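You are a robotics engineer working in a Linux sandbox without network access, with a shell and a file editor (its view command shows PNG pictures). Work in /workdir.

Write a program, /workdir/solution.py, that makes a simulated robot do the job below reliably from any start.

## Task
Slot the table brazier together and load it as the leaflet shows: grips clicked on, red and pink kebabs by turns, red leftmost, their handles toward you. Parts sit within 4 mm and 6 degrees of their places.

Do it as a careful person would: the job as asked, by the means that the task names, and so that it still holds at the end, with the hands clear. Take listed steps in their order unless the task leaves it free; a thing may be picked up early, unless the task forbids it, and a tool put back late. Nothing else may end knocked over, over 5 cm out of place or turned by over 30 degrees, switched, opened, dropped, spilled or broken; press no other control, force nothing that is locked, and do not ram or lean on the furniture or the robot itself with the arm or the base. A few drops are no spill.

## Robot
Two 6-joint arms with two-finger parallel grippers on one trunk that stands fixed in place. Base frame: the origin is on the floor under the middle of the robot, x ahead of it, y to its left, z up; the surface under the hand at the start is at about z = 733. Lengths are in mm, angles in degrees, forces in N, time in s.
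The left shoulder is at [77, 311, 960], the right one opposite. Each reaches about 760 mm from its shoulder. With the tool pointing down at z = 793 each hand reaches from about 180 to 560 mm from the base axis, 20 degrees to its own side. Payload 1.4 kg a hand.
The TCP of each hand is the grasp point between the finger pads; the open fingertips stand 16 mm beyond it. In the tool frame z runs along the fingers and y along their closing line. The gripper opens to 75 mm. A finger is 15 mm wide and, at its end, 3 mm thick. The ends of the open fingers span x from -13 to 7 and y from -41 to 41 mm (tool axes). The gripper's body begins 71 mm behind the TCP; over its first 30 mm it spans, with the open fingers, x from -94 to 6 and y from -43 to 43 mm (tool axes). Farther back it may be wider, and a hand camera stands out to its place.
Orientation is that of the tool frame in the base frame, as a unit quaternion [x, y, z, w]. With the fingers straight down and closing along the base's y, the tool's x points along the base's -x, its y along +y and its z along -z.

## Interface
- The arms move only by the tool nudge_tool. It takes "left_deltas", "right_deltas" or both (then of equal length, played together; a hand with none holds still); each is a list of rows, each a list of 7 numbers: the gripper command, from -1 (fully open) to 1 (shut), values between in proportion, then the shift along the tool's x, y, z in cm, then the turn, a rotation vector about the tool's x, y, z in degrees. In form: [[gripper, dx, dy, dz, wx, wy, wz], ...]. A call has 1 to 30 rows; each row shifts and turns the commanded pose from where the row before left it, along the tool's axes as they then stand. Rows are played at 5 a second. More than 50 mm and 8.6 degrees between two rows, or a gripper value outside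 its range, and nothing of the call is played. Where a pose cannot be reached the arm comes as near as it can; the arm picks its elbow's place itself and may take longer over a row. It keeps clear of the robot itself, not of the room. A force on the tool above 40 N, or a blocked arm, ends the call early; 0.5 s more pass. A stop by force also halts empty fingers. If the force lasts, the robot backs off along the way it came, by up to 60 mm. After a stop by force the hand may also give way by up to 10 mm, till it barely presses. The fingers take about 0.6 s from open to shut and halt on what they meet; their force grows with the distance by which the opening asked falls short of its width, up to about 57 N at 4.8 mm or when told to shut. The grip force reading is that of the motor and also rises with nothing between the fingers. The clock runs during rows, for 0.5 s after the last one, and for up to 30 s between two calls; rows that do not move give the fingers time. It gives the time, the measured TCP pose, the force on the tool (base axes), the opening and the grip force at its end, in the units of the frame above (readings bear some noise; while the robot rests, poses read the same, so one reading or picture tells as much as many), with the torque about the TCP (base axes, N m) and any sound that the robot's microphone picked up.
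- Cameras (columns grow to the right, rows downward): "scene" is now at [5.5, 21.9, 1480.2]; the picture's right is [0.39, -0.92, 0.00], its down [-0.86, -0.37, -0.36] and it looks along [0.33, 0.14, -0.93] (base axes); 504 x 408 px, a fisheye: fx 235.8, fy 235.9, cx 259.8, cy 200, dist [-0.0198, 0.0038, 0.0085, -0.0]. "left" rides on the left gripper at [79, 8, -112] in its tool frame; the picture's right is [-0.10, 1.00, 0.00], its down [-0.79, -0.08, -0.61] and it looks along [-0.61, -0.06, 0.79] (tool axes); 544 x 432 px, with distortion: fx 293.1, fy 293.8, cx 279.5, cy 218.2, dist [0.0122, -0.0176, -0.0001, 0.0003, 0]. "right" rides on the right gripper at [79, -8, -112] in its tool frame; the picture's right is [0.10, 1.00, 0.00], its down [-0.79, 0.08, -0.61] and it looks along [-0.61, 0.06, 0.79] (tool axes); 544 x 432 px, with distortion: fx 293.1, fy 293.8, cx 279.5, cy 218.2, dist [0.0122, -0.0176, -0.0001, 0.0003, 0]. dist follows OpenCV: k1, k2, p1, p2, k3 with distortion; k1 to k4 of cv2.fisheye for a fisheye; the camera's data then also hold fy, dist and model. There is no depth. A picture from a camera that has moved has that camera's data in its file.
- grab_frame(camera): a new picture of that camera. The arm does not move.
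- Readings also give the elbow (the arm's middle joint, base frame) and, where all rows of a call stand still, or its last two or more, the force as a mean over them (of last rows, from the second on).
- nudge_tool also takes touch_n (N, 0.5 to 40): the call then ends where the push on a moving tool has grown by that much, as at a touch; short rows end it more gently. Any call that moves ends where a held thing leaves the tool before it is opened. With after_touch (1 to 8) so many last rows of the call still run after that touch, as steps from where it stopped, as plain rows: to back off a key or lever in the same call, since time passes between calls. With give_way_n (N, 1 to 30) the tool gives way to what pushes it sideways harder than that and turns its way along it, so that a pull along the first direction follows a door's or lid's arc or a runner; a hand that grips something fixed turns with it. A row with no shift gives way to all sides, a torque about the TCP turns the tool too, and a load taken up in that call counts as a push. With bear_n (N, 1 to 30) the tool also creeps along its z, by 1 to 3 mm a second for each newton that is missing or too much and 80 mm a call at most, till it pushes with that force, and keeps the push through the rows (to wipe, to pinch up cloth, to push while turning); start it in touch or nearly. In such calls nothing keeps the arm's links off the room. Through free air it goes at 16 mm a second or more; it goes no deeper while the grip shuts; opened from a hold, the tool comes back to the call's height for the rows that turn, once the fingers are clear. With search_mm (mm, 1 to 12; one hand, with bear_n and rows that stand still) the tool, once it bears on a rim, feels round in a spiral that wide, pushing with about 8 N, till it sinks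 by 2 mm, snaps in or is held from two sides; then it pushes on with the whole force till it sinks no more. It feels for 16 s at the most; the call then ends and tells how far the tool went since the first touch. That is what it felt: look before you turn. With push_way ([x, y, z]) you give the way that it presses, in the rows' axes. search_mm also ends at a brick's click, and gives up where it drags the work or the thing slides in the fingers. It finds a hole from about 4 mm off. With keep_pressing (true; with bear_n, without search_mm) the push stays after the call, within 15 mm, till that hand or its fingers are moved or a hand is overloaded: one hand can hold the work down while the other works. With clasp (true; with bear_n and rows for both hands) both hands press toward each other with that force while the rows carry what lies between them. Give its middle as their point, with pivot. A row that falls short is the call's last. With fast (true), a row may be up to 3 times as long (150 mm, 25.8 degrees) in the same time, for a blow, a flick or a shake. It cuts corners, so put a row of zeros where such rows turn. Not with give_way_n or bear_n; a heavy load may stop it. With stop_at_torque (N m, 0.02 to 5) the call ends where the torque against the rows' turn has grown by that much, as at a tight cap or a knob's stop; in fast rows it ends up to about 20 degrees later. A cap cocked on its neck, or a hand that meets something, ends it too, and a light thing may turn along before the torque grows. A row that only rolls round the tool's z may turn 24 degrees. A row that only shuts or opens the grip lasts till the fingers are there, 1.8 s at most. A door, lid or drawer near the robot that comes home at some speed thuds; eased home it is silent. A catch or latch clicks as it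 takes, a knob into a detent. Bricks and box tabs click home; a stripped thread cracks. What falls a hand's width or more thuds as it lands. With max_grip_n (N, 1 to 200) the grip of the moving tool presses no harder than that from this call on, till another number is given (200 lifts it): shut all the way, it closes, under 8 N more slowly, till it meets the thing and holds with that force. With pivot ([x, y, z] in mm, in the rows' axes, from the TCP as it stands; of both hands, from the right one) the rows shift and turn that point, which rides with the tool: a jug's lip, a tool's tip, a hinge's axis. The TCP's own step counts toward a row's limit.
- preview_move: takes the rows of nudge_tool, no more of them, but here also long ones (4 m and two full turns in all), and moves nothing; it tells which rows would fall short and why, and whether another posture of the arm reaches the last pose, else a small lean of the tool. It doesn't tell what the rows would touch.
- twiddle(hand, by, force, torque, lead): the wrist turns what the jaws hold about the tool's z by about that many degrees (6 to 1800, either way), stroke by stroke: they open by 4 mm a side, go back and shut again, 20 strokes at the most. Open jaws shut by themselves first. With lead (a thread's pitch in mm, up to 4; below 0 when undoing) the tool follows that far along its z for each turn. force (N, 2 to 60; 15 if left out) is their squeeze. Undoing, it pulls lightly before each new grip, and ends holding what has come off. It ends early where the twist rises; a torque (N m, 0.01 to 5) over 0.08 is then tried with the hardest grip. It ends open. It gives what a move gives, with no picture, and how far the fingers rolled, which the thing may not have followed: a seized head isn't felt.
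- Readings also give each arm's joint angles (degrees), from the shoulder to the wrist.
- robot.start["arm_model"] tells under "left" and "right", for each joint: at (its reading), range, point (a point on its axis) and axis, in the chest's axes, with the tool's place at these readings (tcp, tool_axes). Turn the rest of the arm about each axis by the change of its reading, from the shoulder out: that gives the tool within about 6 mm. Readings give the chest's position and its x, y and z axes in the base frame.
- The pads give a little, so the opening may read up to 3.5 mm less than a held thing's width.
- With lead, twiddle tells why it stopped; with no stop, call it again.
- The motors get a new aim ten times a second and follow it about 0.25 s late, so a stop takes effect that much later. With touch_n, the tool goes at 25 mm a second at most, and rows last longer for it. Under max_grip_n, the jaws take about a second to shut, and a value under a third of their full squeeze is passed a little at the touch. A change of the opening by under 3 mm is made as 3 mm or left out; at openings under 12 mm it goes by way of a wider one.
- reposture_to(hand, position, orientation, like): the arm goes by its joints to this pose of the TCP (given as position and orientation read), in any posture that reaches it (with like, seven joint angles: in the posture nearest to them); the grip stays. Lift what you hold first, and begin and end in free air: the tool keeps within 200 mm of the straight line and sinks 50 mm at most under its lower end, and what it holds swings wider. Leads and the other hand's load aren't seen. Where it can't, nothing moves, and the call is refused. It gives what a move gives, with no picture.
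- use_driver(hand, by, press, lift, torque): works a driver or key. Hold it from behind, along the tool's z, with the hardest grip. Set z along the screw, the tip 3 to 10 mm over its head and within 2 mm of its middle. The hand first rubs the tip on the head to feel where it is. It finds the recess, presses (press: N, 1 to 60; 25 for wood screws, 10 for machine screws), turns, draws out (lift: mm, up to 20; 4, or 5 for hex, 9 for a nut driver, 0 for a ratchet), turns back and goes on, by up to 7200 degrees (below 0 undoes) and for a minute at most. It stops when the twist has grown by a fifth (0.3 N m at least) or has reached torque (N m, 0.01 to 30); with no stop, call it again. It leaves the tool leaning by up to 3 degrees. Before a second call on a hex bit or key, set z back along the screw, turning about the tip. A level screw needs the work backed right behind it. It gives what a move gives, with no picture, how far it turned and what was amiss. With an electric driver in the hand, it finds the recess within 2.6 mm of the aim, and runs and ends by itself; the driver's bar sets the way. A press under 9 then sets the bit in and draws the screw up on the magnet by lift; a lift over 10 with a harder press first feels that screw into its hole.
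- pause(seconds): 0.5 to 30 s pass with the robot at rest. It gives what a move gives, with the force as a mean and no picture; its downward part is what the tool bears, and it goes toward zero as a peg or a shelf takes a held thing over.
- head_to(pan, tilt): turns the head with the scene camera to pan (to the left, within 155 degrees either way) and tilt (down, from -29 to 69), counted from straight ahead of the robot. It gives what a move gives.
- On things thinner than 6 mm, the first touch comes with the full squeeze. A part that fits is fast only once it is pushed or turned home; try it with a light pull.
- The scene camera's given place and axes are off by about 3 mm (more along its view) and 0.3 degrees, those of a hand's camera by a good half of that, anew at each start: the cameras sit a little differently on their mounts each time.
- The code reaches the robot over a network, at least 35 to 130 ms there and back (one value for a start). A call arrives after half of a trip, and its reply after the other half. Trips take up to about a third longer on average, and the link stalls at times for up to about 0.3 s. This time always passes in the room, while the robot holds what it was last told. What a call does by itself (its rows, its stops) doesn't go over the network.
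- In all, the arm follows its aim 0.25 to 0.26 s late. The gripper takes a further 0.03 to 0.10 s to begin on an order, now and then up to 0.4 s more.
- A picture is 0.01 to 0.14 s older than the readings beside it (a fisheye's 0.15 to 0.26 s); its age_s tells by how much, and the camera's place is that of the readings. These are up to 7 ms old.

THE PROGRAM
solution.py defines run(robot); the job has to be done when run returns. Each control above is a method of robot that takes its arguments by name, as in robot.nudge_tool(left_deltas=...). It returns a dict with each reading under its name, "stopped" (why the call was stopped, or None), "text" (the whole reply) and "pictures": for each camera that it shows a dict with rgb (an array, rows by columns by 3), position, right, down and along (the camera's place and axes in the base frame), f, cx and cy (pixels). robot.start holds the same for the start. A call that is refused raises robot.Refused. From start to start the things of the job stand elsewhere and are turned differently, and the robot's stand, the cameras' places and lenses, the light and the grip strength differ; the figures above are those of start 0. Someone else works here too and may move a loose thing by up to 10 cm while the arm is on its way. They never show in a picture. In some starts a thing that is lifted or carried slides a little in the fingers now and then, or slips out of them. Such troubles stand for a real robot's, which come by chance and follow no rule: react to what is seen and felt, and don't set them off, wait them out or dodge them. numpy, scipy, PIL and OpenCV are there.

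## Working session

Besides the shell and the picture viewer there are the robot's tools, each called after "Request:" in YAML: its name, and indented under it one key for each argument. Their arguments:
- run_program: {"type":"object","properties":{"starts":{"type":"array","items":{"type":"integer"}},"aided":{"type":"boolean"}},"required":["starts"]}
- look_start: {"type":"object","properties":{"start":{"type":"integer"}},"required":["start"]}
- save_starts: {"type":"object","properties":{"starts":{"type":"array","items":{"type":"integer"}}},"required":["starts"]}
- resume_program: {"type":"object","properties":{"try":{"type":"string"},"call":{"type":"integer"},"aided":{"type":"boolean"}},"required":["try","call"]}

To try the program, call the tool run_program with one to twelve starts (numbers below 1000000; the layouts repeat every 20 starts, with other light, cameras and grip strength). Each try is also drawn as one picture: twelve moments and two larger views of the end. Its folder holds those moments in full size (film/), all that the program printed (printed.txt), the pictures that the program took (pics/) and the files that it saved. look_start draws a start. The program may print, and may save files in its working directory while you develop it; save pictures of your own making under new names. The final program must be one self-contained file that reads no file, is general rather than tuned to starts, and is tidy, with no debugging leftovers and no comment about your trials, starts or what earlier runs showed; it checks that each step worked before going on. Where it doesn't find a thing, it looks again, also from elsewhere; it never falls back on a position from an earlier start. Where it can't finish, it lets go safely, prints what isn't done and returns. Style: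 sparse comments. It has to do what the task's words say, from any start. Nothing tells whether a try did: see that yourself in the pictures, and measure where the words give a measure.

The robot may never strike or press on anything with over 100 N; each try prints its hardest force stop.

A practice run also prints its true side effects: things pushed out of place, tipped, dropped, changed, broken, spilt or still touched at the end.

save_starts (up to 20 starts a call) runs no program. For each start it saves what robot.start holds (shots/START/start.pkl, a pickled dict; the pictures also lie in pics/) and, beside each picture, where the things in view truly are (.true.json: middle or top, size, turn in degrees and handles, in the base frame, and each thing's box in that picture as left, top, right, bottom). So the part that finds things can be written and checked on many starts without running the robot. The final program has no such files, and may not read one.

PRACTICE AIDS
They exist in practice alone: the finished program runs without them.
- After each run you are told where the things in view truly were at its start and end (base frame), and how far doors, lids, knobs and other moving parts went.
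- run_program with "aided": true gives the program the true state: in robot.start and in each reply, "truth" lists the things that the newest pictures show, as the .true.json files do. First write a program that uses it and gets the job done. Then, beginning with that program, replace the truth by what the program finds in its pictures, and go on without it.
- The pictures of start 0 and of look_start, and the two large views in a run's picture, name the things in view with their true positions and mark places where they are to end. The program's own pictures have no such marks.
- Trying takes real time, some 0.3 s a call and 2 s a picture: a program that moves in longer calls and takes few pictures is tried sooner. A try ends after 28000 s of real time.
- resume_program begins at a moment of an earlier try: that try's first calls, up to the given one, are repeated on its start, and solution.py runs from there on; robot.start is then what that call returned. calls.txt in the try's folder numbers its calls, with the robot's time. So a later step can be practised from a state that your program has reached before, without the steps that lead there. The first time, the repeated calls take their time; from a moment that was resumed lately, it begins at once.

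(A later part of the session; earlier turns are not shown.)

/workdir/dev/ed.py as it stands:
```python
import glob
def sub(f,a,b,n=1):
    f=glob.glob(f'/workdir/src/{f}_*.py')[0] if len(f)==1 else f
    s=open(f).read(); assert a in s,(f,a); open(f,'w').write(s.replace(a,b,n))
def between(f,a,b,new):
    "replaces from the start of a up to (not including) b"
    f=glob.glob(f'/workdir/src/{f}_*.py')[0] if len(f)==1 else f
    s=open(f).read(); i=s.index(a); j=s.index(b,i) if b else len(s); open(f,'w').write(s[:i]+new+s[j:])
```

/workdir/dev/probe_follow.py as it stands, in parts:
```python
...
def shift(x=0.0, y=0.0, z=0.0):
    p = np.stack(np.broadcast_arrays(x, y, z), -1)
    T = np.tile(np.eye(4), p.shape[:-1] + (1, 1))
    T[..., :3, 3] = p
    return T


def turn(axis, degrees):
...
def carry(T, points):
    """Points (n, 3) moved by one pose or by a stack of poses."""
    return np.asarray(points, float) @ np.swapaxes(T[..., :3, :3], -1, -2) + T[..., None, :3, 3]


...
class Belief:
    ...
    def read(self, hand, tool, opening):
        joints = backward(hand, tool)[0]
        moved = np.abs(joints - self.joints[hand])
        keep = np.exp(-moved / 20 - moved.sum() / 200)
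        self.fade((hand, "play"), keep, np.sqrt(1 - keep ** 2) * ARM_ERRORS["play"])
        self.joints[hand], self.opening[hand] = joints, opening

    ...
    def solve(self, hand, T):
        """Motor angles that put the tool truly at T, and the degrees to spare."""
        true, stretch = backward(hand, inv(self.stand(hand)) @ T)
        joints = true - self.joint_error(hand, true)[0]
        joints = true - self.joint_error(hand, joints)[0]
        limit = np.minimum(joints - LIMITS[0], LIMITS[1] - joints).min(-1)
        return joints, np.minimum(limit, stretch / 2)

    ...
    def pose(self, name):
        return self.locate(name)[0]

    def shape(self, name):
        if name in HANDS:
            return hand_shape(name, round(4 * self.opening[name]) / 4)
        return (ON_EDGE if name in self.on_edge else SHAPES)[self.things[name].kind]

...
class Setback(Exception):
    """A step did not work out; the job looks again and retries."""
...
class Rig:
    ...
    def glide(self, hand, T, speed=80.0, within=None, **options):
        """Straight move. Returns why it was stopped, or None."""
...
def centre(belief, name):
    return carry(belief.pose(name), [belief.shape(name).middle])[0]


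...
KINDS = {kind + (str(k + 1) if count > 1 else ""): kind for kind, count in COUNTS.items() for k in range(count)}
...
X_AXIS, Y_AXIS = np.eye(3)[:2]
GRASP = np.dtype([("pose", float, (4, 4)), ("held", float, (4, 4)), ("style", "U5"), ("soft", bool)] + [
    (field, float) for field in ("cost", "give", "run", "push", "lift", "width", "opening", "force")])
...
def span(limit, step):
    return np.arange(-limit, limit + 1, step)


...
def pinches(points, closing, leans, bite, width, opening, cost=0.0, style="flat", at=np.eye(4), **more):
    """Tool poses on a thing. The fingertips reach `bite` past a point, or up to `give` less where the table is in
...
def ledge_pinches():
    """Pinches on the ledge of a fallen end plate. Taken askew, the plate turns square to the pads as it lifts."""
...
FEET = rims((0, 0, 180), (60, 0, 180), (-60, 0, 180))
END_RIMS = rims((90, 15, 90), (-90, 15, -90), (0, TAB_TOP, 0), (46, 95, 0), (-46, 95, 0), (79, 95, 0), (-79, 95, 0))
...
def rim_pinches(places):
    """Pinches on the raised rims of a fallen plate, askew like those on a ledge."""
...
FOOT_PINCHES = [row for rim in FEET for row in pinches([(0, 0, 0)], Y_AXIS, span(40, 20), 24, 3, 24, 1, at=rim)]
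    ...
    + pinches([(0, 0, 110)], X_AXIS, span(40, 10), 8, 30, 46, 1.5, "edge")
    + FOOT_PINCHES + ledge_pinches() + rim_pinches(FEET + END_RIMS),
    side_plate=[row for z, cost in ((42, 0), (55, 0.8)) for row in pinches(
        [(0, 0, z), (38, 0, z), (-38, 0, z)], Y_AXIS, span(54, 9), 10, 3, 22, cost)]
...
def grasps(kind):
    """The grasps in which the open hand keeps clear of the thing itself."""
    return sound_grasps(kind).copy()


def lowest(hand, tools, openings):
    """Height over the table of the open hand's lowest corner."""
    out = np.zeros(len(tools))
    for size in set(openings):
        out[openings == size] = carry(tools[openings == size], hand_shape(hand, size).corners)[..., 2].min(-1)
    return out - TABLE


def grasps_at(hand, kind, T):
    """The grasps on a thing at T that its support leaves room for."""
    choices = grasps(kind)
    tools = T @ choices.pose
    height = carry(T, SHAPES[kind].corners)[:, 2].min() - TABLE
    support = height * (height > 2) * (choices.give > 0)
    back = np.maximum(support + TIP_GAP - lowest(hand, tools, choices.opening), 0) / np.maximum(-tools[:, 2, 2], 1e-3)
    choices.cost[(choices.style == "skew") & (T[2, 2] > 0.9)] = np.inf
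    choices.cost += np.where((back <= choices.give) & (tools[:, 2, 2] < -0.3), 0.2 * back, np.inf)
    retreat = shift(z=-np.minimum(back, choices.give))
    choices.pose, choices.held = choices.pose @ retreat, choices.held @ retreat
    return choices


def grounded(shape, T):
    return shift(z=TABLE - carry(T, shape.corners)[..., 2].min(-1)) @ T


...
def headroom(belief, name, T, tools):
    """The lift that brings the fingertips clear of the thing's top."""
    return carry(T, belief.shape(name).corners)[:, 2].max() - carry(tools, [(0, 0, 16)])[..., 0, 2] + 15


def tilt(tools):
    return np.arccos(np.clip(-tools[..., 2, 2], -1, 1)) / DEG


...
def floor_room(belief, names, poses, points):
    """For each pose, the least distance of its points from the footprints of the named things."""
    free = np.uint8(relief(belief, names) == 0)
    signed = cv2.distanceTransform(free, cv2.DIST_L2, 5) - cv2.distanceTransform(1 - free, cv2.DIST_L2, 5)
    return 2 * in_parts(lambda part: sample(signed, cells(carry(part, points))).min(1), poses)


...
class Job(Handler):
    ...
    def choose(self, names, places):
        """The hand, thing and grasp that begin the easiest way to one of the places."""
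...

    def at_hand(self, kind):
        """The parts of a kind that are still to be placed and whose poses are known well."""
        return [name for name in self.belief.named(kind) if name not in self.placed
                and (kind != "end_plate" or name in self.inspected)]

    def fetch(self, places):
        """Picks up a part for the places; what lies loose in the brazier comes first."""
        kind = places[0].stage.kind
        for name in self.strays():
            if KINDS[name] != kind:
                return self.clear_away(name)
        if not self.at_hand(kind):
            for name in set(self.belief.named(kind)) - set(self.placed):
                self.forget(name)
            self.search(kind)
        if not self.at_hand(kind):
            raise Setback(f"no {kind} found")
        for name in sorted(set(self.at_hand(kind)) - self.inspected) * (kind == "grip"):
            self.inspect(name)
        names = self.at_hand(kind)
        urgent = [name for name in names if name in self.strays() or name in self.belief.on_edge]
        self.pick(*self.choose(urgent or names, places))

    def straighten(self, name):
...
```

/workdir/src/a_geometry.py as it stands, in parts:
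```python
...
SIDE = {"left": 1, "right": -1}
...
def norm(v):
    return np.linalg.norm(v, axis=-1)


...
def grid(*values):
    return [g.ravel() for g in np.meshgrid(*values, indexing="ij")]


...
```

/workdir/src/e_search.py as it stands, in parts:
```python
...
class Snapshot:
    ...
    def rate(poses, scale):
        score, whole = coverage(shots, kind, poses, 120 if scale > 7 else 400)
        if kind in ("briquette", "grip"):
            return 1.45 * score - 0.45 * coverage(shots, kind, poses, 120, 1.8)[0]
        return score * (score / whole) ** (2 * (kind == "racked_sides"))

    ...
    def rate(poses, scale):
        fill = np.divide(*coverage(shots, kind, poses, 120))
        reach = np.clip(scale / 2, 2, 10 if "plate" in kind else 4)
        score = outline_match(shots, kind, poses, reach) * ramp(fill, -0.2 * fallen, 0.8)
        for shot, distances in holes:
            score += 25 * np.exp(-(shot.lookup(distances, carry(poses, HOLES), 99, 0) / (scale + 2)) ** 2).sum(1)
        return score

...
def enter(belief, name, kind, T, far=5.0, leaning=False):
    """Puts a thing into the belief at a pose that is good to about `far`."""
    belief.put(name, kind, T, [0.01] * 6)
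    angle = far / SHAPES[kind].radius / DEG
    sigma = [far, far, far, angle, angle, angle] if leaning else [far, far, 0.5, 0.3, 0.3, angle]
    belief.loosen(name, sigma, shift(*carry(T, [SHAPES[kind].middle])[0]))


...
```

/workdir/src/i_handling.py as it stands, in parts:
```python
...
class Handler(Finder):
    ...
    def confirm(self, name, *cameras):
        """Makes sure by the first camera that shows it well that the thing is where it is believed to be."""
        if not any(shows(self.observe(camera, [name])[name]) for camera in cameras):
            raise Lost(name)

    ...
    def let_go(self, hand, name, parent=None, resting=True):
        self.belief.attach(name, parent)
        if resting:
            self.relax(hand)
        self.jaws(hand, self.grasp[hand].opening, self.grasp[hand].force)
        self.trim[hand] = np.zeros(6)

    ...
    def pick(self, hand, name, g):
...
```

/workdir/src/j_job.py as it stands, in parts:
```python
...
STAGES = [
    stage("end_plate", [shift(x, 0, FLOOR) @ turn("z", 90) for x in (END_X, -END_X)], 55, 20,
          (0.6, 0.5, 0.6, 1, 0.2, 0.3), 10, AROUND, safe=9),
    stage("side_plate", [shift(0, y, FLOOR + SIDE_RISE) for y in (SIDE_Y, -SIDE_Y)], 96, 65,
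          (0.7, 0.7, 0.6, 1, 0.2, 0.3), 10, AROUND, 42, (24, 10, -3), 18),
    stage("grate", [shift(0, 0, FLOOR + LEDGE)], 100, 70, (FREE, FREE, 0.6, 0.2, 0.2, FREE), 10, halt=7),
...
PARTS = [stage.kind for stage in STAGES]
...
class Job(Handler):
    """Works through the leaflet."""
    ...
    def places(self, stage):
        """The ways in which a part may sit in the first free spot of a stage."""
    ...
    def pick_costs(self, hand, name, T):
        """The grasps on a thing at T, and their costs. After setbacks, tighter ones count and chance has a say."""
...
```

View /tmp/p383.png

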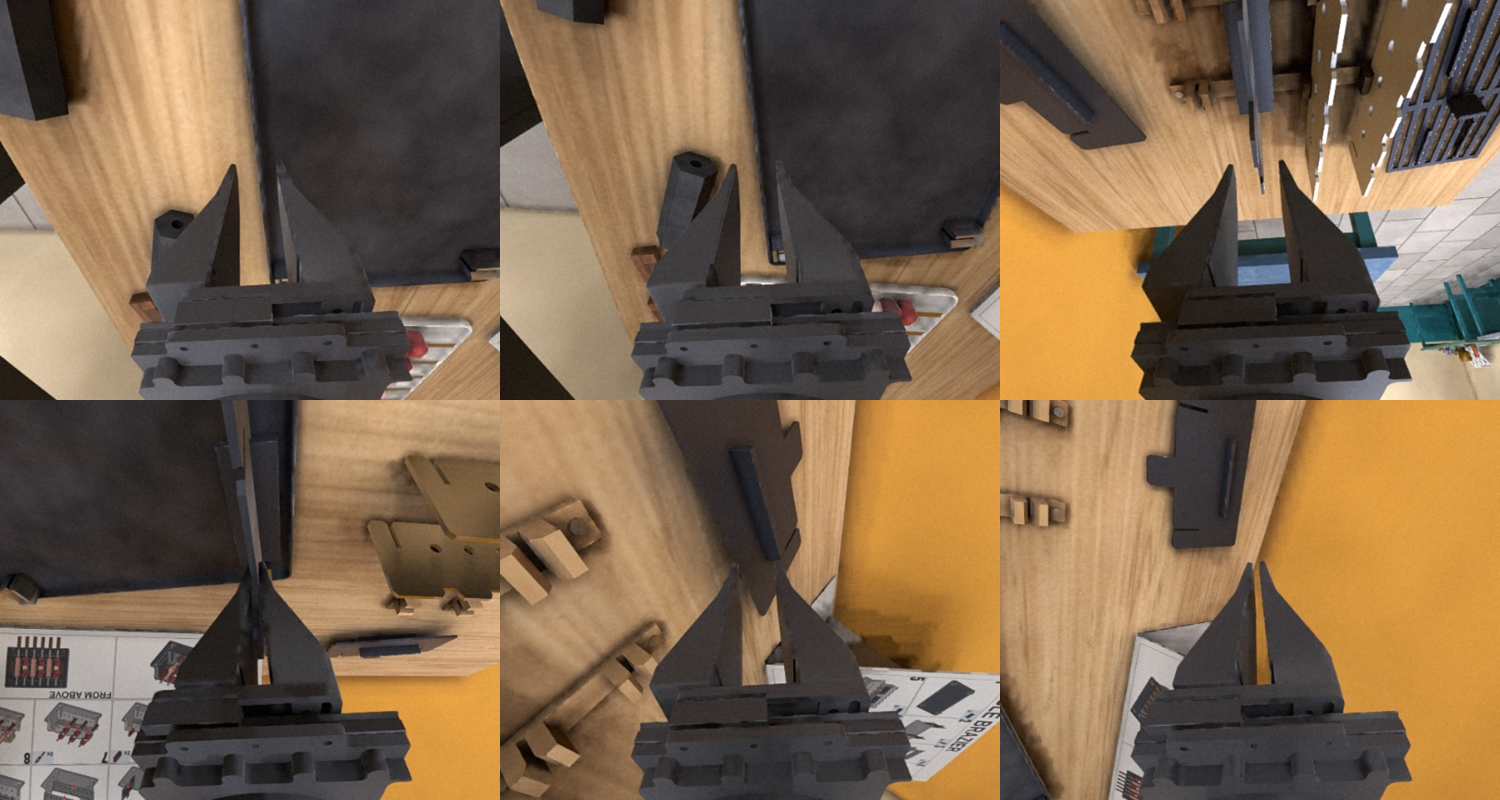

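```bash
cd /workdir; cat dev/t115.py | head -40; sed -n '/def reopen/,/def recover/p' src/j_job.py; sed -n 1,175p src/j_job.py; grep -n "end_plate\|^LEDGE\|TAB_TOP" src/b_shapes.py src/e_search.py src/g_looking.py
```

```text
import sys,pickle,glob; sys.path[:0]=['/workdir/src']
from j_job import *
import hook
np.set_printoptions(precision=1,suppress=True,linewidth=200)
def load():
    R=Job.__new__(Job); R.__dict__.update(pickle.load(open(f'/workdir/runs/088_start438/ck587.pk','rb'))); return R,R.belief
R,B=load(); name=[n for n in B.named('pink_kebab') if n not in R.placed][0]
pl=R.places(STAGES[6]); T=B.pose('base')@pl[0].pose; g=R.choose([name],pl)[2]
for n in B.things:
    c=clearance(B,'right',T@g.held,32,[m for m in B.things if m!=n]+['left'],{},12,12) if n!=name else 12
    if c<12: print(n,R.placed[n].spot,c,R.misfit(n,R.placed[n]))
B.on_edge.add(name); pl=R.places(STAGES[6]); print({h:v.min() for h,v in R.onward_costs(name,pl)[0].items()})
rng=np.random.default_rng(0); res=[]
for k in range(25):
    R,B=load(); pl=R.places(STAGES[6])
    for n in R.placed: B.things[n].local=B.things[n].local@from_vector(rng.normal(0,1,6)*[1.2,1.2,1.2,1.5,0.7,0.7])
    ch=grasps('pink_kebab')
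    res.append([np.isfinite(R.seat_costs('right',name,pl,ch,2.5,t)).any() for t in (2,0,-2)])
print(np.mean(res,0))
    def reopen(self):
        """Counts the parts that do not sit in their places as not placed."""
        for name in list(self.placed):
            if name in self.belief.things and not self.sits(name):
                self.reconsider(name)
            if not self.sits(name, 18):
                print(f"{name} does not sit right")
                del self.placed[name]
        self.centred &= "grate" in self.placed

    def check(self):
        """Looks the finished brazier over from two sides, and from more till all the skewers have been measured."""
        B, shots, names = self.belief, [], self.belief.named("grip", "red_kebab", "pink_kebab")
        for name in self.placed:
            B.loosen(name, [0.7] * 6, shift(*centre(B, name)))
            B.loosen(name, lengthwise(name, 5))
        for k in range(5):
            unsure = [name for name in names if k < 2 or B.spread(name, "base")[0] > 1]
            points = [carry(B.pose(name), B.shape(name).corners) for name in unsure]
            if unsure and self.glance(np.vstack(points), shots, (280, 380)):
                for name in unsure:
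                    found = track(B, self.view, name, self.slack(name))
                    note("check", name, round(found.seen), round(found.quality, 2), self.misfit(name, self.placed[name]), B.spread(name, "base")[:1])  # DEV
                    if found.seen > 15 and found.quality < 0.4:
                        raise Lost(name)
        self.reopen()

    def step(self):
        """Makes the next move. Returns whether the job is done."""
        B = self.belief
        if "base" not in B.things or not self.calibrated:
            self.search(*COUNTS)
            return False
        self.reopen()
        holding = [(hand, name) for hand in HANDS for name in B.held(hand)]
        if not holding:
            self.route = [] if self.placed else plan_slide(B, 1.0 * self.slides)
        due, astray = next(filter(self.places, STAGES), None), [name for name in self.placed if not self.sits(name)]
        if holding:
            self.carry_on(*holding[0], due)
        elif blockers(B, self.route):
            self.clear_away(blockers(B, self.route)[0])
        elif self.route:
            self.slides += 1
            self.slide_base(self.route)
        elif "grate" in self.placed and not self.centred:
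            self.centre_grate()
        elif astray:
            self.straighten(astray[0])
        elif due:
            self.fetch(self.places(due))
        else:
            self.check()
            return all(map(self.sits, self.placed)) and not any(map(self.places, STAGES))
        return False

    def back_off(self):
        """Ends all pressing and lifts low hands clear."""
        B = self.belief
        for hand in HANDS:
            self.trim[hand] = np.zeros(6)
            if B.pressing[hand]:
                self.bear(hand, 0.0)
            if not B.held(hand) and not self.asked[hand]:
                self.jaws(hand, B.opening[hand] + 16)
            if B.pose(hand)[2, 3] < TALLEST or clearance(B, hand, B.pose(hand), ignore=[OTHER[hand]]) < 10:
                rising = shift(z=[50, 35, 20, 0]) @ B.pose(hand)
                self.glide(hand, rising[np.argmax(B.solve(hand, rising)[1] > 0)], 50)

    def recover(self, setback):
from i_handling import *  # DEV


# ---------------------------------------------------------------- job

def stage(kind, spots, rise, entry, play, dip=0, hops=((0, 0),), halt=0, steps=(-3,), safe=4.5, turns=(0, 180),
          snap=False, on=None, rails=0):
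    """One picture of the leaflet. The spots are in the frame of the base, whose x points to the robot's left.
    A part comes in from `rise` above its spot, meets its guides at `entry` and is within them `dip` lower; if it
    catches, it is tried a little aside, by each of the `hops`. It is aimed anew at the height `halt`, with the
    fingertips no lower than `rails` over the table, and goes on down by the heights in `steps`. It may be let go
    below `safe`, from where its weight takes it home, and is left with `play`."""
    return SimpleNamespace(**locals())


def notches(xs):
    return [shift(x, 0, FLOOR + SIDE_RISE + NOTCH + 1) @ turn("z", -90) for x in xs]


AROUND = ((0, 0), (0, 1.5), (0, -1.5), (2, 0), (-2, 0))
ACROSS = [(0, y) for y in (0, 0.7, -0.7, 1.4, -1.4, 0, 2.1, -2.1)]
STAGES = [
    stage("end_plate", [shift(x, 0, FLOOR) @ turn("z", 90) for x in (END_X, -END_X)], 55, 20,
          (0.6, 0.5, 0.6, 1, 0.2, 0.3), 10, AROUND, safe=9),
    stage("side_plate", [shift(0, y, FLOOR + SIDE_RISE) for y in (SIDE_Y, -SIDE_Y)], 96, 65,
          (0.7, 0.7, 0.6, 1, 0.2, 0.3), 10, AROUND, 42, (24, 10, -3), 18),
    stage("grate", [shift(0, 0, FLOOR + LEDGE)], 100, 70, (FREE, FREE, 0.6, 0.2, 0.2, FREE), 10, halt=7),
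    stage("briquette", [shift(x, 0, FLOOR + LEDGE + 18.8) for x in (68, -68)], 90, 12,
          (FREE, FREE, 0.7, 2, 0.5, FREE), halt=2, steps=(), safe=14, rails=FLOOR + LEDGE + 15),
    stage("grip", [shift(x, 0, FLOOR + TAB_TOP - 16) @ turn("z", 90) for x in (END_X, -END_X)], 50, 16,
          (1, 0.5, 1, 1, 1, 1), 5, ACROSS, safe=9.5, snap=True, on="end_plate"),
    stage("red_kebab", notches(NOTCHES[::-2]), 45, 8, (FREE, 1, 0.7, 3, 0.5, 0.7), steps=(-1.5,), turns=(0,)),
    stage("pink_kebab", notches(NOTCHES[-2::-2]), 45, 8, (FREE, 1, 0.7, 3, 0.5, 0.7), steps=(-1.5,), turns=(0,))]
# A skewer that is on edge is let go at a slant, from where it tips flat.
SLANTS = [shift(0, 1.6 * side, 5) @ turn("x", 21 * side) for side in (1, -1)]
PARTS = [stage.kind for stage in STAGES]
PASSING, GIVE_UP = 6.0, 7
SMALL = ("briquette", "grip")
MOVABLE = SMALL + ("grate",)
TROUBLES = (Setback, ArithmeticError, LookupError, ValueError)


def by_air(kind, g):
    """Whether a thing held in this grasp goes straight to the other hand, rather than by way of the table."""
    return "plate" in kind or g.style == "ends"


def reach_cost(belief, bases):
    """How awkward the hardest seats are for each pose of the base, by grasps in which their parts can come."""
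    bases, total = bases @ turn("z", 180 * (heading(bases) < 0)), 0
    for stage, spot in ((STAGES[1], 1), (STAGES[2], 0), (STAGES[5], 0), (STAGES[6], 0)):
        choices, names, best = grasps(stage.kind), belief.named(stage.kind), 8
        plain = choices.cost == 0
        for hand, angle in itertools.product(HANDS, stage.turns):
            usable = np.full(plain.sum(), stage.kind == "side_plate" or not names)
            for name in names:
                picks = grasps_at(hand, stage.kind, belief.pose(name))[plain]
                usable |= np.isfinite(rate(belief, hand, name, belief.pose(name), picks, 0, 4, 3.5))
            tools = (bases @ stage.spots[spot] @ turn("z", angle))[:, None] @ choices.pose[plain][usable]
            costs = awkwardness(belief, hand, tools, shift(z=stage.rise) @ tools, 4) + (hand == "right") * (spot == 1)
            best = np.minimum(best, costs.min(1, initial=8))
        total = total + best ** 3
    return np.cbrt(total)


def floor_room(belief, names, poses, points):
    """For each pose, the least distance of its points from the footprints of the named things."""
    free = np.uint8(relief(belief, names) == 0)
    signed = cv2.distanceTransform(free, cv2.DIST_L2, 5) - cv2.distanceTransform(1 - free, cv2.DIST_L2, 5)
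    return 2 * in_parts(lambda part: sample(signed, cells(carry(part, points))).min(1), poses)


def rim_room(belief, names, bases):
    """Room between the named things and the rim of the base, for each of its poses."""
    ring = np.array(rounded(150, 102.5, 10))
    rim = np.vstack([np.linspace(a, b, int(norm(a - b) / 14) + 1, False) for a, b in zip(ring, np.roll(ring, 1, 0))])
    return floor_room(belief, names, bases, np.c_[rim, np.zeros(len(rim))])


def plan_slide(belief, leeway):
    """Poses that slide the base past its neighbours till it lies across, with all its seats in reach.
    Parts that are easily moved may be in the way, at a price."""
    start, loose = belief.pose("base"), belief.named(*MOVABLE)
    askew = abs(wrap(heading(start) - 90, 180))
    if askew < 15.5 and reach_cost(belief, start[None])[0] < 2.8 + leeway:
        return []
    axes = span(120, 8), span(128, 8), span(110 if askew > 40 else 20 + 5 * round(askew / 5), 5)
    dx, dy, angle = grid(*axes)
    poses = shift(dx, dy) @ start @ turn("z", angle)
    room = rim_room(belief, set(belief.things) - {"base", *loose}, poses)
    crowding = np.minimum(np.exp((14 - room) / 5), 1e4)
    spacing = np.array([rim_room(belief, [name], poses) for name in loose]).reshape(-1, len(poses))
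    large = np.array([name == "grate" for name in loose])
    hindrance = crowding + (5 + 5 * large) @ ramp(spacing, 18, 8)
    index = np.arange(len(poses)).reshape([len(axis) for axis in axes])
    edges = []
    for step in list(itertools.product((-1, 0, 1), repeat=3))[14:]:
        a, b = (index[tuple(slice(max(s * k, 0), n + min(s * k, 0)) for k, n in zip(step, index.shape))].ravel()
                for s in (1, -1))
        edges.append((norm(np.array(step) * (8, 8, 12)) * (1 + (hindrance[a] + hindrance[b]) / 4), a, b))
    weight, a, b = np.concatenate(edges, 1)
    graph = coo_matrix((weight, (a.astype(int), b.astype(int))), (len(poses),) * 2)
    cost, before = dijkstra(graph, False, len(poses) // 2, return_predecessors=True)
    askew = np.abs(wrap(heading(poses) - 90, 180))
    hemmed = (120 + 200 * large) @ ramp(spacing + 12 * large[:, None], 32, 20)
    cost += np.where(askew < 14, 60 * crowding + hemmed + 2 * askew, np.inf)
    cost += 5 * np.maximum(np.abs(poses[:, 0, 3] - 485) - 20, 0)
    goals = np.r_[np.argsort(cost)[:400], np.argsort(cost + 1e4 * (poses[:, 0, 3] > 495))[:400]]
    route = [goals[np.argmin(cost[goals] + 20 * np.maximum(reach_cost(belief, poses[goals]), 2) ** 3)]]
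    while before[route[-1]] >= 0:
        route.append(before[route[-1]])
    note("slide", poses[route[0]][:2, 3], heading(poses[route[0]]), room[route[::-1]].round(), reach_cost(belief, poses[route[:1]]))  # DEV
    return list(poses[route[-2::-1]])


def blockers(belief, route):
    """The parts that the base would brush on its route, or hem in at the end."""
    rooms = {name: rim_room(belief, [name], np.array(route)) for name in belief.named(*MOVABLE) * bool(route)}
    return [name for name, room in rooms.items() if room.min() < 8 or room[-1] < 20 * (name != "grate")]


def cheapest(choices, costs, name):
    """The hand and grasp with the least cost, given a row of costs for each hand."""
    costs = np.add(costs, choices.cost)
    if not np.isfinite(costs.min()):
        raise Setback(f"no hold on {name}")
    k, best = np.unravel_index(costs.argmin(), costs.shape)
    return HANDS[k], choices[best]


class Job(Handler):
    """Works through the leaflet."""

    def __init__(self, robot):
        super().__init__(robot)
        self.setbacks, self.slides, self.route, self.relayed, self.centred = 0, 0, [], [], False

    def slide_base(self, route):
        """Pinches the rim of the base and slides it along the first part of the route."""
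        B, choices, route = self.belief, grasps("base"), route[:9]
        costs = np.array([[rate(B, hand, "base", T, choices) for T in [B.pose("base")] + route]
                          for hand in HANDS]).max(1)
        move = to_vector(inv(B.pose("base")) @ route[-1])
        push = unit(np.r_[move[:2], 130 * move[5] * DEG])
        costs += np.abs(130 * push[2] - choices.pose[:, 0, 3] * push[1] + choices.pose[:, 1, 3] * push[0]) / 50
        if not np.isfinite(costs.min()) and len(route) > 1:
            return self.slide_base(route[:len(route) // 2])
        hand, g = cheapest(choices, costs, "base")
        self.seize(hand, "base", g)
        local = inv(B.pose("base")) @ B.pose(hand)
        try:
            for T in route:
                if self.glide(hand, T @ local, 45):
                    raise Setback("the base is stuck")
            self.settle(hand, T @ local, 1.5, 5)
            note("slid", to_vector(inv(T) @ B.pose("base")), self.trim[hand])  # DEV
        finally:
            self.let_go(hand, "base")
            T = B.pose("base")
            B.put("base", "base", shift(*T[:2, 3], TABLE) @ turn("z", heading(T)), [5, 5, 0.4, 0.1, 0.1, 2.5])
        self.glide(hand, shift(z=60) @ B.pose(hand))
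        self.confirm("base", hand, "scene")

    def places(self, stage):
        """The ways in which a part may sit in the first free spot of a stage."""
        facing = turn("z", 0 if heading(self.belief.pose("base")) > 0 else 180)
        taken = {place.spot: name for name, place in self.placed.items()}
        slants = SLANTS if stage.kind in map(KINDS.get, self.belief.on_edge - set(self.placed)) else [np.eye(4)]
        for k, spot in enumerate(stage.spots):
            if (stage.kind, k) not in taken:
                on = taken.get((stage.on, k), "base")
                pose = (facing if on == "base" else inv(self.placed[on].pose) @ facing) @ spot
                return [SimpleNamespace(stage=stage, on=on, pose=pose @ turn("z", angle), spot=(stage.kind, k),
                                        slant=slant) for angle in stage.turns for slant in slants]
        return []
src/b_shapes.py:110:FLOOR, END_X, SIDE_Y, LEDGE, TAB_TOP, SIDE_RISE, NOTCH = 9.0, 122.0, 65.0, 35.0, 125.0, 30.0, 67.0
src/b_shapes.py:132:def end_plate_shape():
src/b_shapes.py:135:                      (15, 95), (15, 121), (11, TAB_TOP)]), (-1.5, 1.5), DARK, UPRIGHT)
src/b_shapes.py:137:                   ((-15, 15), (95, TAB_TOP))]:
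src/b_shapes.py:232:SHAPES = dict(base=base_shape(), end_plate=end_plate_shape(), side_plate=side_plate_shape(), grate=grate_shape(),
src/e_search.py:11:               **dict.fromkeys(("base", "grate", "end_plate", "briquette"), [DARK, BARS, BRASS]))
src/e_search.py:12:TILTS = dict(grip=(0, 90), end_plate=(0, 92, 99), side_plate=(90,))
src/e_search.py:13:FLIPS = dict(end_plate=95, side_plate=75)
src/e_search.py:238:    for name in belief.named("base", "side_plate", "end_plate"):
src/e_search.py:381:def place_end_plates(belief, shots, names, rng):
src/e_search.py:386:            agreement[name] = place_leaning(belief, shots, name, "end_plate", rng)
src/g_looking.py:7:LANDMARKS = ("base", "grate", "briquette", "end_plate", "side_plate", "grip", "tray", "red_kebab", "pink_kebab")
src/g_looking.py:127:              end_plate=2)
src/g_looking.py:161:        for name in B.named("grate", "briquette", "grip", "red_kebab", "pink_kebab", "end_plate"):
src/g_looking.py:196:            if name not in self.belief.things and kind != "end_plate":
src/g_looking.py:199:    def find_end_plates(self, overview):
src/g_looking.py:201:        B, names, shots = self.belief, self.missing("end_plate"), []
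src/g_looking.py:211:            agreement = place_end_plates(B, shots or [overview], names, self.rng)
src/g_looking.py:264:                    return self.inspected.update([name] * (kind == "end_plate"))
src/g_looking.py:269:        B, plain = self.belief, set(kinds) - {"end_plate"}
src/g_looking.py:286:                self.find_end_plates(shots[0])
```

```bash
cd /workdir; cat dev/driver.py
```

```text
import sys,os; sys.path[:0]=['/workdir/src','/workdir/dev']
import traceback
from j_job import *
from hook import *
notes(); watch(Watcher)
RESUME=None
STEPS=999
DROPS={}
TOPPLE={}
OFFSET={}
UNTIL=99
class Dev(Job):
    steps=0; doom=None; tested=set(); dice=np.random.default_rng(int(os.getcwd().split('start')[-1])+1000*int(os.getcwd().split('/')[-1][:3]))
    def step(s):
        checkpoint(s,' '.join(map(short,list(s.placed)[-1:]))+f" clock {s.reply['clock']:.0f} "+(errs(s.belief,s.robot.truth) if s.robot.truth else ''))
        Dev.steps+=1
        if Dev.steps>STEPS or len(s.placed)>=UNTIL: raise KeyboardInterrupt
        return Job.step(s)
    def seize(s,hand,name,g):
        Dev.doom=None; Job.seize(s,hand,name,g)
        if name not in Dev.tested and Dev.dice.random()<DROPS.get(KINDS[name],0):
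            Dev.doom=30. if Dev.dice.random()<0.3 else Dev.dice.uniform(80,380)
        Dev.tested.add(name)
    def carry_on(s,hand,name,due):
        if KINDS[name] in TOPPLE and s.belief.things[name].parent:
            ang=TOPPLE.pop(KINDS[name]); B=s.belief; sh=B.shape(name); local=inv(B.relative(name,hand)[0])
            x,y,a=Dev.dice.uniform((230,-150,0),(560,520,360),(8000,3)).T
            rest=shift(x,y)@turn('z',a); P=shift(z=45 if 'kebab' in name else 8)@grounded(sh,rest@turn('x',ang))
            room=floor_room(B,set(B.things)-{name},grounded(sh,rest@turn('x',90)),sh.skin)
            ok=np.argsort(-room*((B.solve(hand,P@local)[1]>5)&(B.solve(hand,shift(z=90)@P@local)[1]>5)))[:200]
            k=next(k for k in ok if clearance(B,hand,P[k]@local)>1)
            s.go(hand,shift(z=60)@P[k]@local); s.glide(hand,P[k]@local); log('    TOPPLE',to_vector(P[k]))
            s.jaws(hand,70); s.glide(hand,shift(z=80)@B.pose(hand)); s.jaws(hand,0,6); raise Setback('toppled')
        return Job.carry_on(s,hand,name,due)
    def put(s,hand,name,place):
        if 'all' in OFFSET and 'kebab' in name and (name,) not in Dev.tested:
            Dev.tested.add((name,)); OFFSET[KINDS[name]]=(Dev.dice.uniform(3,OFFSET['all'])*Dev.dice.choice((-1,1)),0,0); log('    by',OFFSET[KINDS[name]])
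        if KINDS[name] not in OFFSET: return Job.put(s,hand,name,place)
        p=copy.copy(place); p.pose=place.pose@shift(*OFFSET.pop(KINDS[name])); log('    OFFSET',name)
        Job.put(s,hand,name,p); s.placed[name]=place
    def play(s,hand,commands,**o):
        B=s.belief
        if Dev.doom is not None and B.held(hand) and commands.any():
            P=forward(hand,commands); way=np.r_[0,np.cumsum(gap(P[:-1],P[1:])[0])]
            if way[-1]>Dev.doom:
                k=int(np.searchsorted(way,Dev.doom)); Dev.doom=None
                Job.play(s,hand,commands[:k+1],**o); s.command[hand]=commands[k]; s.aim[hand]=B.joints[hand]
                log('    DROP',B.held(hand),centre(B,B.held(hand)[0]))
                s.jaws(hand,min(75,B.opening[hand]+30)); s.jaws(hand,0,6)
                return 'the held thing left the tool'
            Dev.doom-=way[-1]
        return Job.play(s,hand,commands,**o)
def run(robot):
    R=Dev(Recorder(robot))
    if RESUME: restore(R,*RESUME)
    try: R.work()
    except KeyboardInterrupt: pass
    except Exception: log(traceback.format_exc())
    checkpoint(R,'end')
    if UNTIL>50:
        try:
            import measure
            tr=R.robot.grab_frame(camera='scene')['truth']
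            measure.check('MEASURED',';'.join('%s %s %s %s'%(*t['centre'],t['yaw']) for t in tr)); print('tilt',max(min(t['tilt'],abs(180-t['tilt'])) for t in tr if 'briq' not in t['name']))
        except Exception as e: print('measure failed',repr(e))
```

```bash
cd /workdir; ls -d runs/*_start* | awk -F start '$2%20==3' | while read d; do echo $d $(ls $d/ck*.pk 2>/dev/null | wc -l); done; d=$(ls -d runs/*_start423 | tail -1); grep -n -i "ck\b\|checkpoint\|^CK" $d/dev.log | cut -c1-120 | head -8; ls $d/ck*.pk | sort -V | head -8; sed -n 132,142p src/b_shapes.py
```

```text
runs/009_start3 0
runs/042_start23 0
runs/051_start103 0
runs/054_start63 0
runs/059_start223 0
runs/066_start303 0
runs/074_start323 0
runs/084_start423 39
runs/089_start343 0
runs/104_start363 0
runs/107_start383 0
1:CHECKPOINT 0  clock 0  t=0 M121
20:CHECKPOINT 40  clock 91 B:6/1 G:4/0 S1:4/0 S2:4/0 r1:9/1 r2:7/1 r3:8/0 p1:10/1 p2:9/1 p3:8/0 Q1:5/0 Q2:6/0 g1:7/1/1 g
27:CHECKPOINT 57  clock 134 B:6/1 G:3/0 S1:4/0 S2:4/0 r1:9/1 r2:7/1 r3:8/0 p1:9/1 p2:8/1 p3:8/0 Q1:5/0 Q2:6/0 g1:7/1/1 g
34:CHECKPOINT 66  clock 151 B:6/1 G:3/0 S1:4/0 S2:4/0 r1:9/1 r2:7/1 r3:8/0 p1:9/1 p2:8/1 p3:8/0 Q1:5/0 Q2:6/0 g1:7/1/1 g
46:CHECKPOINT 84 E2 clock 178 B:6/1 G:4/0 S1:4/0 S2:4/0 r1:9/1 r2:7/1 r3:8/0 p1:9/1 p2:8/1 p3:8/0 Q1:5/0 Q2:6/0 g1:7/1/1
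53:CHECKPOINT 94 E2 clock 200 B:6/1 G:4/0 S1:4/0 S2:4/0 r1:9/1 r2:7/1 r3:8/0 p1:9/1 p2:8/1 p3:8/0 Q1:5/0 Q2:6/0 g1:7/1/1
61:CHECKPOINT 109 E2 clock 229 B:6/1 G:4/0 S1:4/0 S2:4/0 r1:8/0 r2:7/1 r3:8/1 p1:9/1 p2:8/1 p3:8/0 Q1:5/0 Q2:6/0 g1:7/1/
74:CHECKPOINT 124 E1 clock 252 B:6/1 G:3/0 S1:4/0 S2:4/0 r1:8/0 r2:7/1 r3:8/0 p1:9/1 p2:8/0 p3:8/0 Q1:5/0 Q2:6/0 g1:7/1/
runs/084_start423/ck0.pk
runs/084_start423/ck40.pk
runs/084_start423/ck57.pk
runs/084_start423/ck66.pk
runs/084_start423/ck84.pk
runs/084_start423/ck94.pk
runs/084_start423/ck109.pk
runs/084_start423/ck124.pk
def end_plate_shape():
    s = Shape()
    s.prism(mirrored([(90, 0), (90, 91), (86, 95), (70, 95), (67, 92), (67, 60), (63, 60), (63, 92), (60, 95),
                      (15, 95), (15, 121), (11, TAB_TOP)]), (-1.5, 1.5), DARK, UPRIGHT)
    for xs, zs in [((-90, 90), (0, 60)), ((-63, 63), (60, 95)), ((67, 90), (60, 95)), ((-90, -67), (60, 95)),
                   ((-15, 15), (95, TAB_TOP))]:
        s.block(xs, (-1.5, 1.5), zs, DARK)
    s.block((-45, 45), (-16, 16), (LEDGE - 4, LEDGE), DARK, edges=True)
    return s.finish()
```

```bash
cd /workdir/dev; cat > t116.py <<'EOF'
import sys,pickle,glob; sys.path[:0]=['/workdir/src']
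from j_job import *
import hook
np.set_printoptions(precision=1,suppress=True,linewidth=200)
def load():
    R=Job.__new__(Job); R.__dict__.update(pickle.load(open(f'/workdir/runs/084_start423/ck84.pk','rb'))); return R,R.belief
R,B=load(); name='end_plate1'; T0=B.pose(name); print(T0, centre(B,name)); print({n:centre(B,n) for n in B.things if KINDS.get(n) not in PARTS})
print('tab',carry(T0,[(0,0,125),(0,0,110),(0,0,80),(0,0,35),(0,0,0)]))
pl=R.places(STAGES[0])
for sb in (0,4):
  R.setbacks=sb
  for d in (-40,-20,0,10,20,30,40):
    T=shift(d,d)@T0
    ch,c=R.pick_costs('left',name,T)
    tools=T@ch.pose; ok=np.isfinite(ch.cost)
    lifted=shift(z=np.maximum(headroom(B,name,T,tools),ch.lift))@tools
    sp=np.minimum(B.solve('left',tools@shift(z=ch.push))[1],B.solve('left',lifted@shift(z=ch.push))[1])
    k=np.argmax(np.where(ok,sp,-99))
    print(sb,d,np.isfinite(c).sum(),c.min().round(1),'best spare',sp[k].round(1),'tilt',tilt(tools[k]).round(),B.solve('left',tools[k])[0])
EOF
python3 t116.py
```

```text
[[ -0.2   0.2   1.  696.1]
 [  1.    0.    0.2 426.5]
 [ -0.    1.   -0.2 753.6]
 [  0.    0.    0.    1. ]] [756.3 439.7 743.7]
{'leaflet': array([799.1,  21.1, 865.5]), 'tray': array([ 530.1, -282.3,  738.5]), 'base': array([495.2,  73.5, 749.9]), 'rack': array([526.2, 431.6, 744. ])}
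tab [[816.6 453.  733.7]
 [802.1 449.8 736.1]
 [773.2 443.4 740.9]
 [729.8 433.9 748. ]
 [696.1 426.5 753.6]]
0 -40 34 7.3 best spare 47.0 tilt 60.0 [ 24.9  65.1  -3.1 -27.4 -28.  -71. ]
0 -20 46 7.4 best spare 43.3 tilt 60.0 [ 19.3  67.6  -8.7 -26.2 -23.4 -74.6]
0 0 52 7.1 best spare 36.6 tilt 52.0 [ 21.8  66.7 -14.7 -14.8  -6.4 -80.6]
0 10 57 6.7 best spare 36.8 tilt 59.0 [ 22.6  70.  -14.6 -25.1  -7.9 -81.1]
0 20 63 6.3 best spare 33.7 tilt 59.0 [ 16.7  70.9 -16.5 -24.5  -2.8 -84.3]
0 30 53 6.2 best spare 29.8 tilt 59.0 [ 11.   72.9 -21.1 -22.1   2.1 -87.3]
0 40 46 6.2 best spare 24.8 tilt 59.0 [ 18.6  74.8 -26.  -19.   14.2 -90.9]
4 -40 53 8.2 best spare 47.0 tilt 60.0 [ 24.9  65.1  -3.1 -27.4 -28.  -71. ]
4 -20 56 7.9 best spare 43.3 tilt 60.0 [ 19.3  67.6  -8.7 -26.2 -23.4 -74.6]
4 0 67 7.4 best spare 36.6 tilt 52.0 [ 21.8  66.7 -14.7 -14.8  -6.4 -80.6]
4 10 70 7.5 best spare 36.8 tilt 59.0 [ 22.6  70.  -14.6 -25.1  -7.9 -81.1]
4 20 67 7.6 best spare 33.7 tilt 59.0 [ 16.7  70.9 -16.5 -24.5  -2.8 -84.3]
4 30 59 6.9 best spare 29.8 tilt 59.0 [ 11.   72.9 -21.1 -22.1   2.1 -87.3]
4 40 51 6.7 best spare 24.8 tilt 59.0 [ 18.6  74.8 -26.  -19.   14.2 -90.9]
```

```bash
cd /workdir/dev; cat > t117.py <<'EOF'
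exec(open('t116.py').read().split("R,B=load()")[0])
R,B=load(); name='end_plate1'; T0=B.pose(name); c0=centre(B,name)
pl=R.places(STAGES[0])
for sb in (1,4):
  R.setbacks=sb
  for d in (-40,-20,-10,0,10,20):
    T=shift(771+d,457,c0[2])@turn('z',177)@shift(*-c0)@T0
    ch,c=R.pick_costs('left',name,T)
    tools=T@ch.pose; ok=np.isfinite(ch.cost)
    lifted=shift(z=np.maximum(headroom(B,name,T,tools),ch.lift))@tools
    sp=np.minimum(B.solve('left',tools@shift(z=ch.push))[1],B.solve('left',lifted@shift(z=ch.push))[1])
    k=np.argmax(np.where(ok,sp,-99))
    print(sb,d,np.isfinite(c).sum(),c.min().round(1),'best spare',sp[k].round(1),'tilt',tilt(tools[k]).round(),B.solve('left',tools[k])[0],tools[k][:3,3])
# the nearest rack point
P=carry(B.pose('rack'),B.shape('rack').corners); print(P.min(0),P.max(0))
EOF
python3 t117.py
```

```text
1 -40 1 10.9 best spare 2.4 tilt 46.0 [ 12.5  79.8 -52.5  16.4  14.2 -83.9] [747.3 455.  770. ]
1 -20 0 inf best spare -7.3 tilt 46.0 [ 12.1  91.5 -76.7  28.9  14.5 -84.3] [767.3 455.  770. ]
1 -10 0 inf best spare -12.2 tilt 46.0 [ 11.9  91.5 -76.7  29.   14.6 -84.4] [777.3 455.  770. ]
1 0 0 inf best spare -17.0 tilt 46.0 [ 11.7  91.5 -76.7  29.   14.8 -84.6] [787.3 455.  770. ]
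1 10 0 inf best spare -21.9 tilt 46.0 [ 11.5  91.5 -76.7  29.1  14.9 -84.7] [797.3 455.  770. ]
1 20 0 inf best spare -26.8 tilt 46.0 [ 11.3  91.4 -76.7  29.2  15.  -84.8] [807.3 455.  770. ]
4 -40 4 11.0 best spare 2.4 tilt 46.0 [ 12.5  79.8 -52.5  16.4  14.2 -83.9] [747.3 455.  770. ]
4 -20 0 inf best spare -7.3 tilt 46.0 [ 12.1  91.5 -76.7  28.9  14.5 -84.3] [767.3 455.  770. ]
4 -10 0 inf best spare -12.2 tilt 46.0 [ 11.9  91.5 -76.7  29.   14.6 -84.4] [777.3 455.  770. ]
4 0 0 inf best spare -17.0 tilt 46.0 [ 11.7  91.5 -76.7  29.   14.8 -84.6] [787.3 455.  770. ]
4 10 0 inf best spare -21.9 tilt 46.0 [ 11.5  91.5 -76.7  29.1  14.9 -84.7] [797.3 455.  770. ]
4 20 0 inf best spare -26.8 tilt 46.0 [ 11.3  91.4 -76.7  29.2  15.  -84.8] [807.3 455.  770. ]
[415.5 382.2 733. ] [636.9 481.1 755.1]
```

```bash
cd /workdir; cp -r src bak/src_ctx26b; grep -n "^def enter" -A8 src/e_search.py; grep -n "^def grid" -A3 src/*.py; grep -n "^def shift" -A8 src/a_geometry.py; grep -n "def torques" -A16 src/c_belief.py; sed -n '/def find_end_plates/,/^    def inspect/p' src/g_looking.py | head -40; sed -n '/def find_fallen/,$p' src/g_looking.py
cd dev; python3 - <<'EOF'
from ed import *
sub('h','''    + FOOT_PINCHES + ledge_pinches() + rim_pinches(FEET + END_RIMS),
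''','''    + [row for at in shift(z=104) @ turn("x", [90, -90]) for row in pinches(
        [(0, 0, 0)], X_AXIS, span(50, 10), 3, 30, 46, 200, "haul", at, give=5)]
    + FOOT_PINCHES + ledge_pinches() + rim_pinches(FEET + END_RIMS),
''')
sub('h','''choices.cost[(choices.style == "skew") & (T[2, 2] > 0.9)] = np.inf''','''choices.cost[np.isin(choices.style, ("skew", "haul")) & (T[2, 2] > 0.9)] = np.inf''')
sub('j','''        self.pick(*self.choose(urgent or names, places))
''','''        hand, name, g = self.choose(urgent or names, places)
        (self.haul if g.style == "haul" else self.pick)(hand, name, g)
''')
sub('j','''    def at_hand(self, kind):
''','''    def haul(self, hand, name, g):
        """Draws a fallen plate over the table to where it can be picked up."""
        B, T, shape = self.belief, self.belief.pose(name), self.belief.shape(name)

        def cost(move):
            path = shift(*np.outer(move, np.linspace(0.2, 1, 9))) @ T
            if floor_room(B, set(B.things) - {name}, path, shape.skin).min() < 6:
                return np.inf
            holding = rate(B, hand, name, path[-1], np.array([g], GRASP).view(np.recarray))[0]
            return self.pick_costs(hand, name, path[-1])[1].min() + holding / 4 + norm(move) / 100

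        best = min(np.column_stack(grid((-25, -50, -75, -100), -SIDE[hand] * np.arange(0, 161, 40))), key=cost)
        if cost(best) > g.cost / 2:
            raise Setback(f"no room to draw {name} nearer")
        self.seize(hand, name, g)
        T, start = B.pose(name), B.pose(hand)
        try:
            self.glide(hand, shift(*best) @ start, 45, contact=True)
        finally:
            self.let_go(hand, name)
            enter(B, name, KINDS[name], grounded(shape, shift(*(B.pose(hand) - start)[:2, 3]) @ T), 3)
        self.glide(hand, shift(z=60) @ B.pose(hand))
        self.confirm(name, hand, "scene")

    def at_hand(self, kind):
''')
EOF
cat > t118.py <<'EOF'
exec(open('t116.py').read().split("R,B=load()")[0])
import time
R,B=load(); name='end_plate1'; T0=B.pose(name); c0=centre(B,name)
print((grasps('end_plate').style=='haul').sum())
for a in (177,150,205):
 for d in (-40,-20,0,20,40):
    R,B=load(); R.setbacks=1; pl=R.places(STAGES[0])
    T=shift(771+d,457,c0[2])@turn('z',a)@shift(*-c0)@T0
    B.things[name].local=T
    ch,c=R.pick_costs('left',name,T)
    try: hand,_,g=R.choose([name],pl)
    except Setback as e: print(a,d,e, np.isfinite(c).sum()); continue
    print(a,d,hand,g.style,g.cost,tilt(T@g.pose).round(),lowest(hand,(T@g.pose)[None],np.array([46.])),carry(g.pose,[(0,0,16)]))
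    if g.style=='haul':
        def seize(*a):
            f=sys._getframe(1).f_locals; print('   ',f['best'],f['cost'](f['best'])); raise Setback('ok')
        R.seize=seize; t=time.time()
        try: R.haul(hand,name,g)
        except Setback as e: print('   ',e,round(time.time()-t,1))
EOF
python3 t118.py
```

```text
302:def enter(belief, name, kind, T, far=5.0, leaning=False):
303-    """Puts a thing into the belief at a pose that is good to about `far`."""
304-    belief.put(name, kind, T, [0.01] * 6)
305-    angle = far / SHAPES[kind].radius / DEG
306-    sigma = [far, far, far, angle, angle, angle] if leaning else [far, far, 0.5, 0.3, 0.3, angle]
307-    belief.loosen(name, sigma, shift(*carry(T, [SHAPES[kind].middle])[0]))
308-
309-
310-def lay(belief, name, kind, T):
src/a_geometry.py:101:def grid(*values):
src/a_geometry.py-102-    return [g.ravel() for g in np.meshgrid(*values, indexing="ij")]
src/a_geometry.py-103-
src/a_geometry.py-104-
34:def shift(x=0.0, y=0.0, z=0.0):
35-    p = np.stack(np.broadcast_arrays(x, y, z), -1)
36-    T = np.tile(np.eye(4), p.shape[:-1] + (1, 1))
37-    T[..., :3, 3] = p
38-    return T
39-
40-
41-def turn(axis, degrees):
42-    angle = np.asarray(degrees, float) * DEG
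67:    def torques(self, hand, joints, links=True):
68-        """Torque on the joints from pressing down, from what the hand holds and perhaps from the arm itself, N m."""
69-        frames = chain(hand, joints)
70-        origin = [f[..., :3, 3] for f in frames]
71-        masses = [(1, 1.0, (origin[1] + origin[2]) / 2), (2, 1.2, (origin[2] + origin[3]) / 2),
72-                  (3, 0.6, origin[4]), (5, 0.7, carry(frames[6], [(-38, 0, -95)])[..., 0, :])] * links
73-        masses.append((5, -self.pressing[hand] / 9.81, carry(frames[6], [(0, 0, 10)])[..., 0, :]))
74-        for name in self.held(hand):
75-            thing = self.things[name]
76-            mass, point = MASS.get(thing.kind, (0, (0, 0, 0)))
77-            masses.append((5, mass, carry(frames[6] @ thing.local, [point])[..., 0, :]))
78-        out = np.zeros_like(joints)
79-        for k in range(1, 6):
80-            axis = frames[k][..., :3, "xyz".index(LINKS[k][0])]
81-            for link, mass, p in masses:
82-                if link >= k:
83-                    lever = p - origin[k]
    def find_end_plates(self, overview):
        """These may stand, lie or lean, also on one another; it takes several views to tell."""
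        B, names, shots = self.belief, self.missing("end_plate"), []
        spots = table_spots(B.front + 20, TABLE + 40)
        dark = overview.lookup(cv2.erode(overview.evidence(B), square(3)), spots, channel=DARK) > 0.5
        if dark.sum() < 15:
            dark = norm(spots - centre(B, "rack") - (130, 0, 0)) < 120
        for views in (4, 3):
            for name in names:
                self.forget(name)
            for _ in range(views):
                self.glance(self.rng.choice(spots[dark], 60), shots, (300, 420))
            agreement = place_end_plates(B, shots or [overview], names, self.rng)
            note("end plates", agreement); TRIALS.clear()  # DEV
            if min(agreement.values()) > 0.42:
                break
        self.inspected |= {name for name in names if agreement[name] > 0.33}

    def inspect(self, name):
    def find_fallen(self, name):
        """Looks from above around where a thing was last, and where the head's camera has since taken it to be.
        It may have landed on anything, in any pose."""
        B, kind = self.belief, KINDS[name]
        guesses = [self.fallen[name]] + [B.pose(name)] if name in B.things else [self.fallen[name]]
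        last, guess = (carry(T, [SHAPES[kind].middle])[0] for T in (guesses[0], guesses[-1]))
        likely, shots = guesses[1:], []
        if name in self.origin and norm((self.origin[name] - guesses[0])[:2, 3]) < 100:
            likely.append(self.origin[name])
        with self.keeping_high():
            self.shut_free_hands()
            for near, views in ((guess if norm(guess - last) < 400 else last, 3), (last, 2)):
                self.forget(name)
                for _ in range(views):
                    points = np.c_[circle(SHAPES[kind].radius / 2 + 60, 12, *near[:2]), [TABLE + 40] * 12]
                    self.glance(points, shots, (280, 380), 0.93)
                agreement = place_leaning(B, shots, name, kind, self.rng, near, likely) if shots else 0
                note("fallen", name, near, len(shots), *[f"{to_vector(T).round()} {a:.2f}" for T, a in TRIALS]); TRIALS.clear()  # DEV
                if agreement > 0.66 - 0.03 * len(shots):
                    if kind in ON_EDGE:
                        settle_blade(B, shots, name, 0)
                    note("on edge", B.on_edge)  # DEV
                    return self.inspected.update([name] * (kind == "end_plate"))
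        self.forget(name)

    def search(self, *kinds):
        """Looks over the table by the head's camera, and for missing things of these kinds also by the hands'."""
        B, plain = self.belief, set(kinds) - {"end_plate"}
        with self.keeping_high():
            for pan in (0, 25, -25):
                if pan == 0 or self.missing(*plain):
                    shots = [self.overview(pan)]
                    self.spot_all(shots[0])
            if "tray" in B.things and "rack" in B.things:
                B.fence = np.array([min(B.pose("tray")[1, 3] - 380, -600), B.pose("rack")[1, 3] + 450])
            for hand in sorted(set(HANDS) - self.calibrated, reverse=True):
                self.calibrate(hand)
                self.calibrated.add(hand)
            if self.missing(*kinds):
                self.shut_free_hands()
            for y, x in zip(*grid((330, 0, -330), (320, 600))):
                if self.missing(*plain) and self.glance(np.c_[circle(120, 12, x, y), [TABLE] * 12], shots, (360, 440)):
                    self.spot_all(shots.pop())
            if self.missing(*set(kinds) - plain):
                self.find_end_plates(shots[0])

    def shut_free_hands(self):
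        for hand in HANDS:
            if not self.belief.held(hand):
                self.jaws(hand, 4)
34
177 -40 no way to take a end_plate to its place 1
177 -20 no way to take a end_plate to its place 0
177 0 no way to take a end_plate to its place 0
177 20 no way to take a end_plate to its place 0
177 40 no way to take a end_plate to its place 0
150 -40 left skew 5.921489197530864 46.0 [6.6] [[ 0.4 10.6 33.8]]
150 -20 left skew 7.046489197530864 60.0 [6.6] [[ 4.5 13.2 35.6]]
150 0 no way to take a end_plate to its place 0
150 20 no way to take a end_plate to its place 0
150 40 no way to take a end_plate to its place 0
205 -40 left skew 5.921489197530864 46.0 [6.6] [[-0.4 10.6 33.8]]
205 -20 left skew 7.046489197530864 59.0 [6.6] [[-4.5 13.2 35.6]]
205 0 no way to take a end_plate to its place 0
205 20 no way to take a end_plate to its place 0
205 40 no way to take a end_plate to its place 0
```

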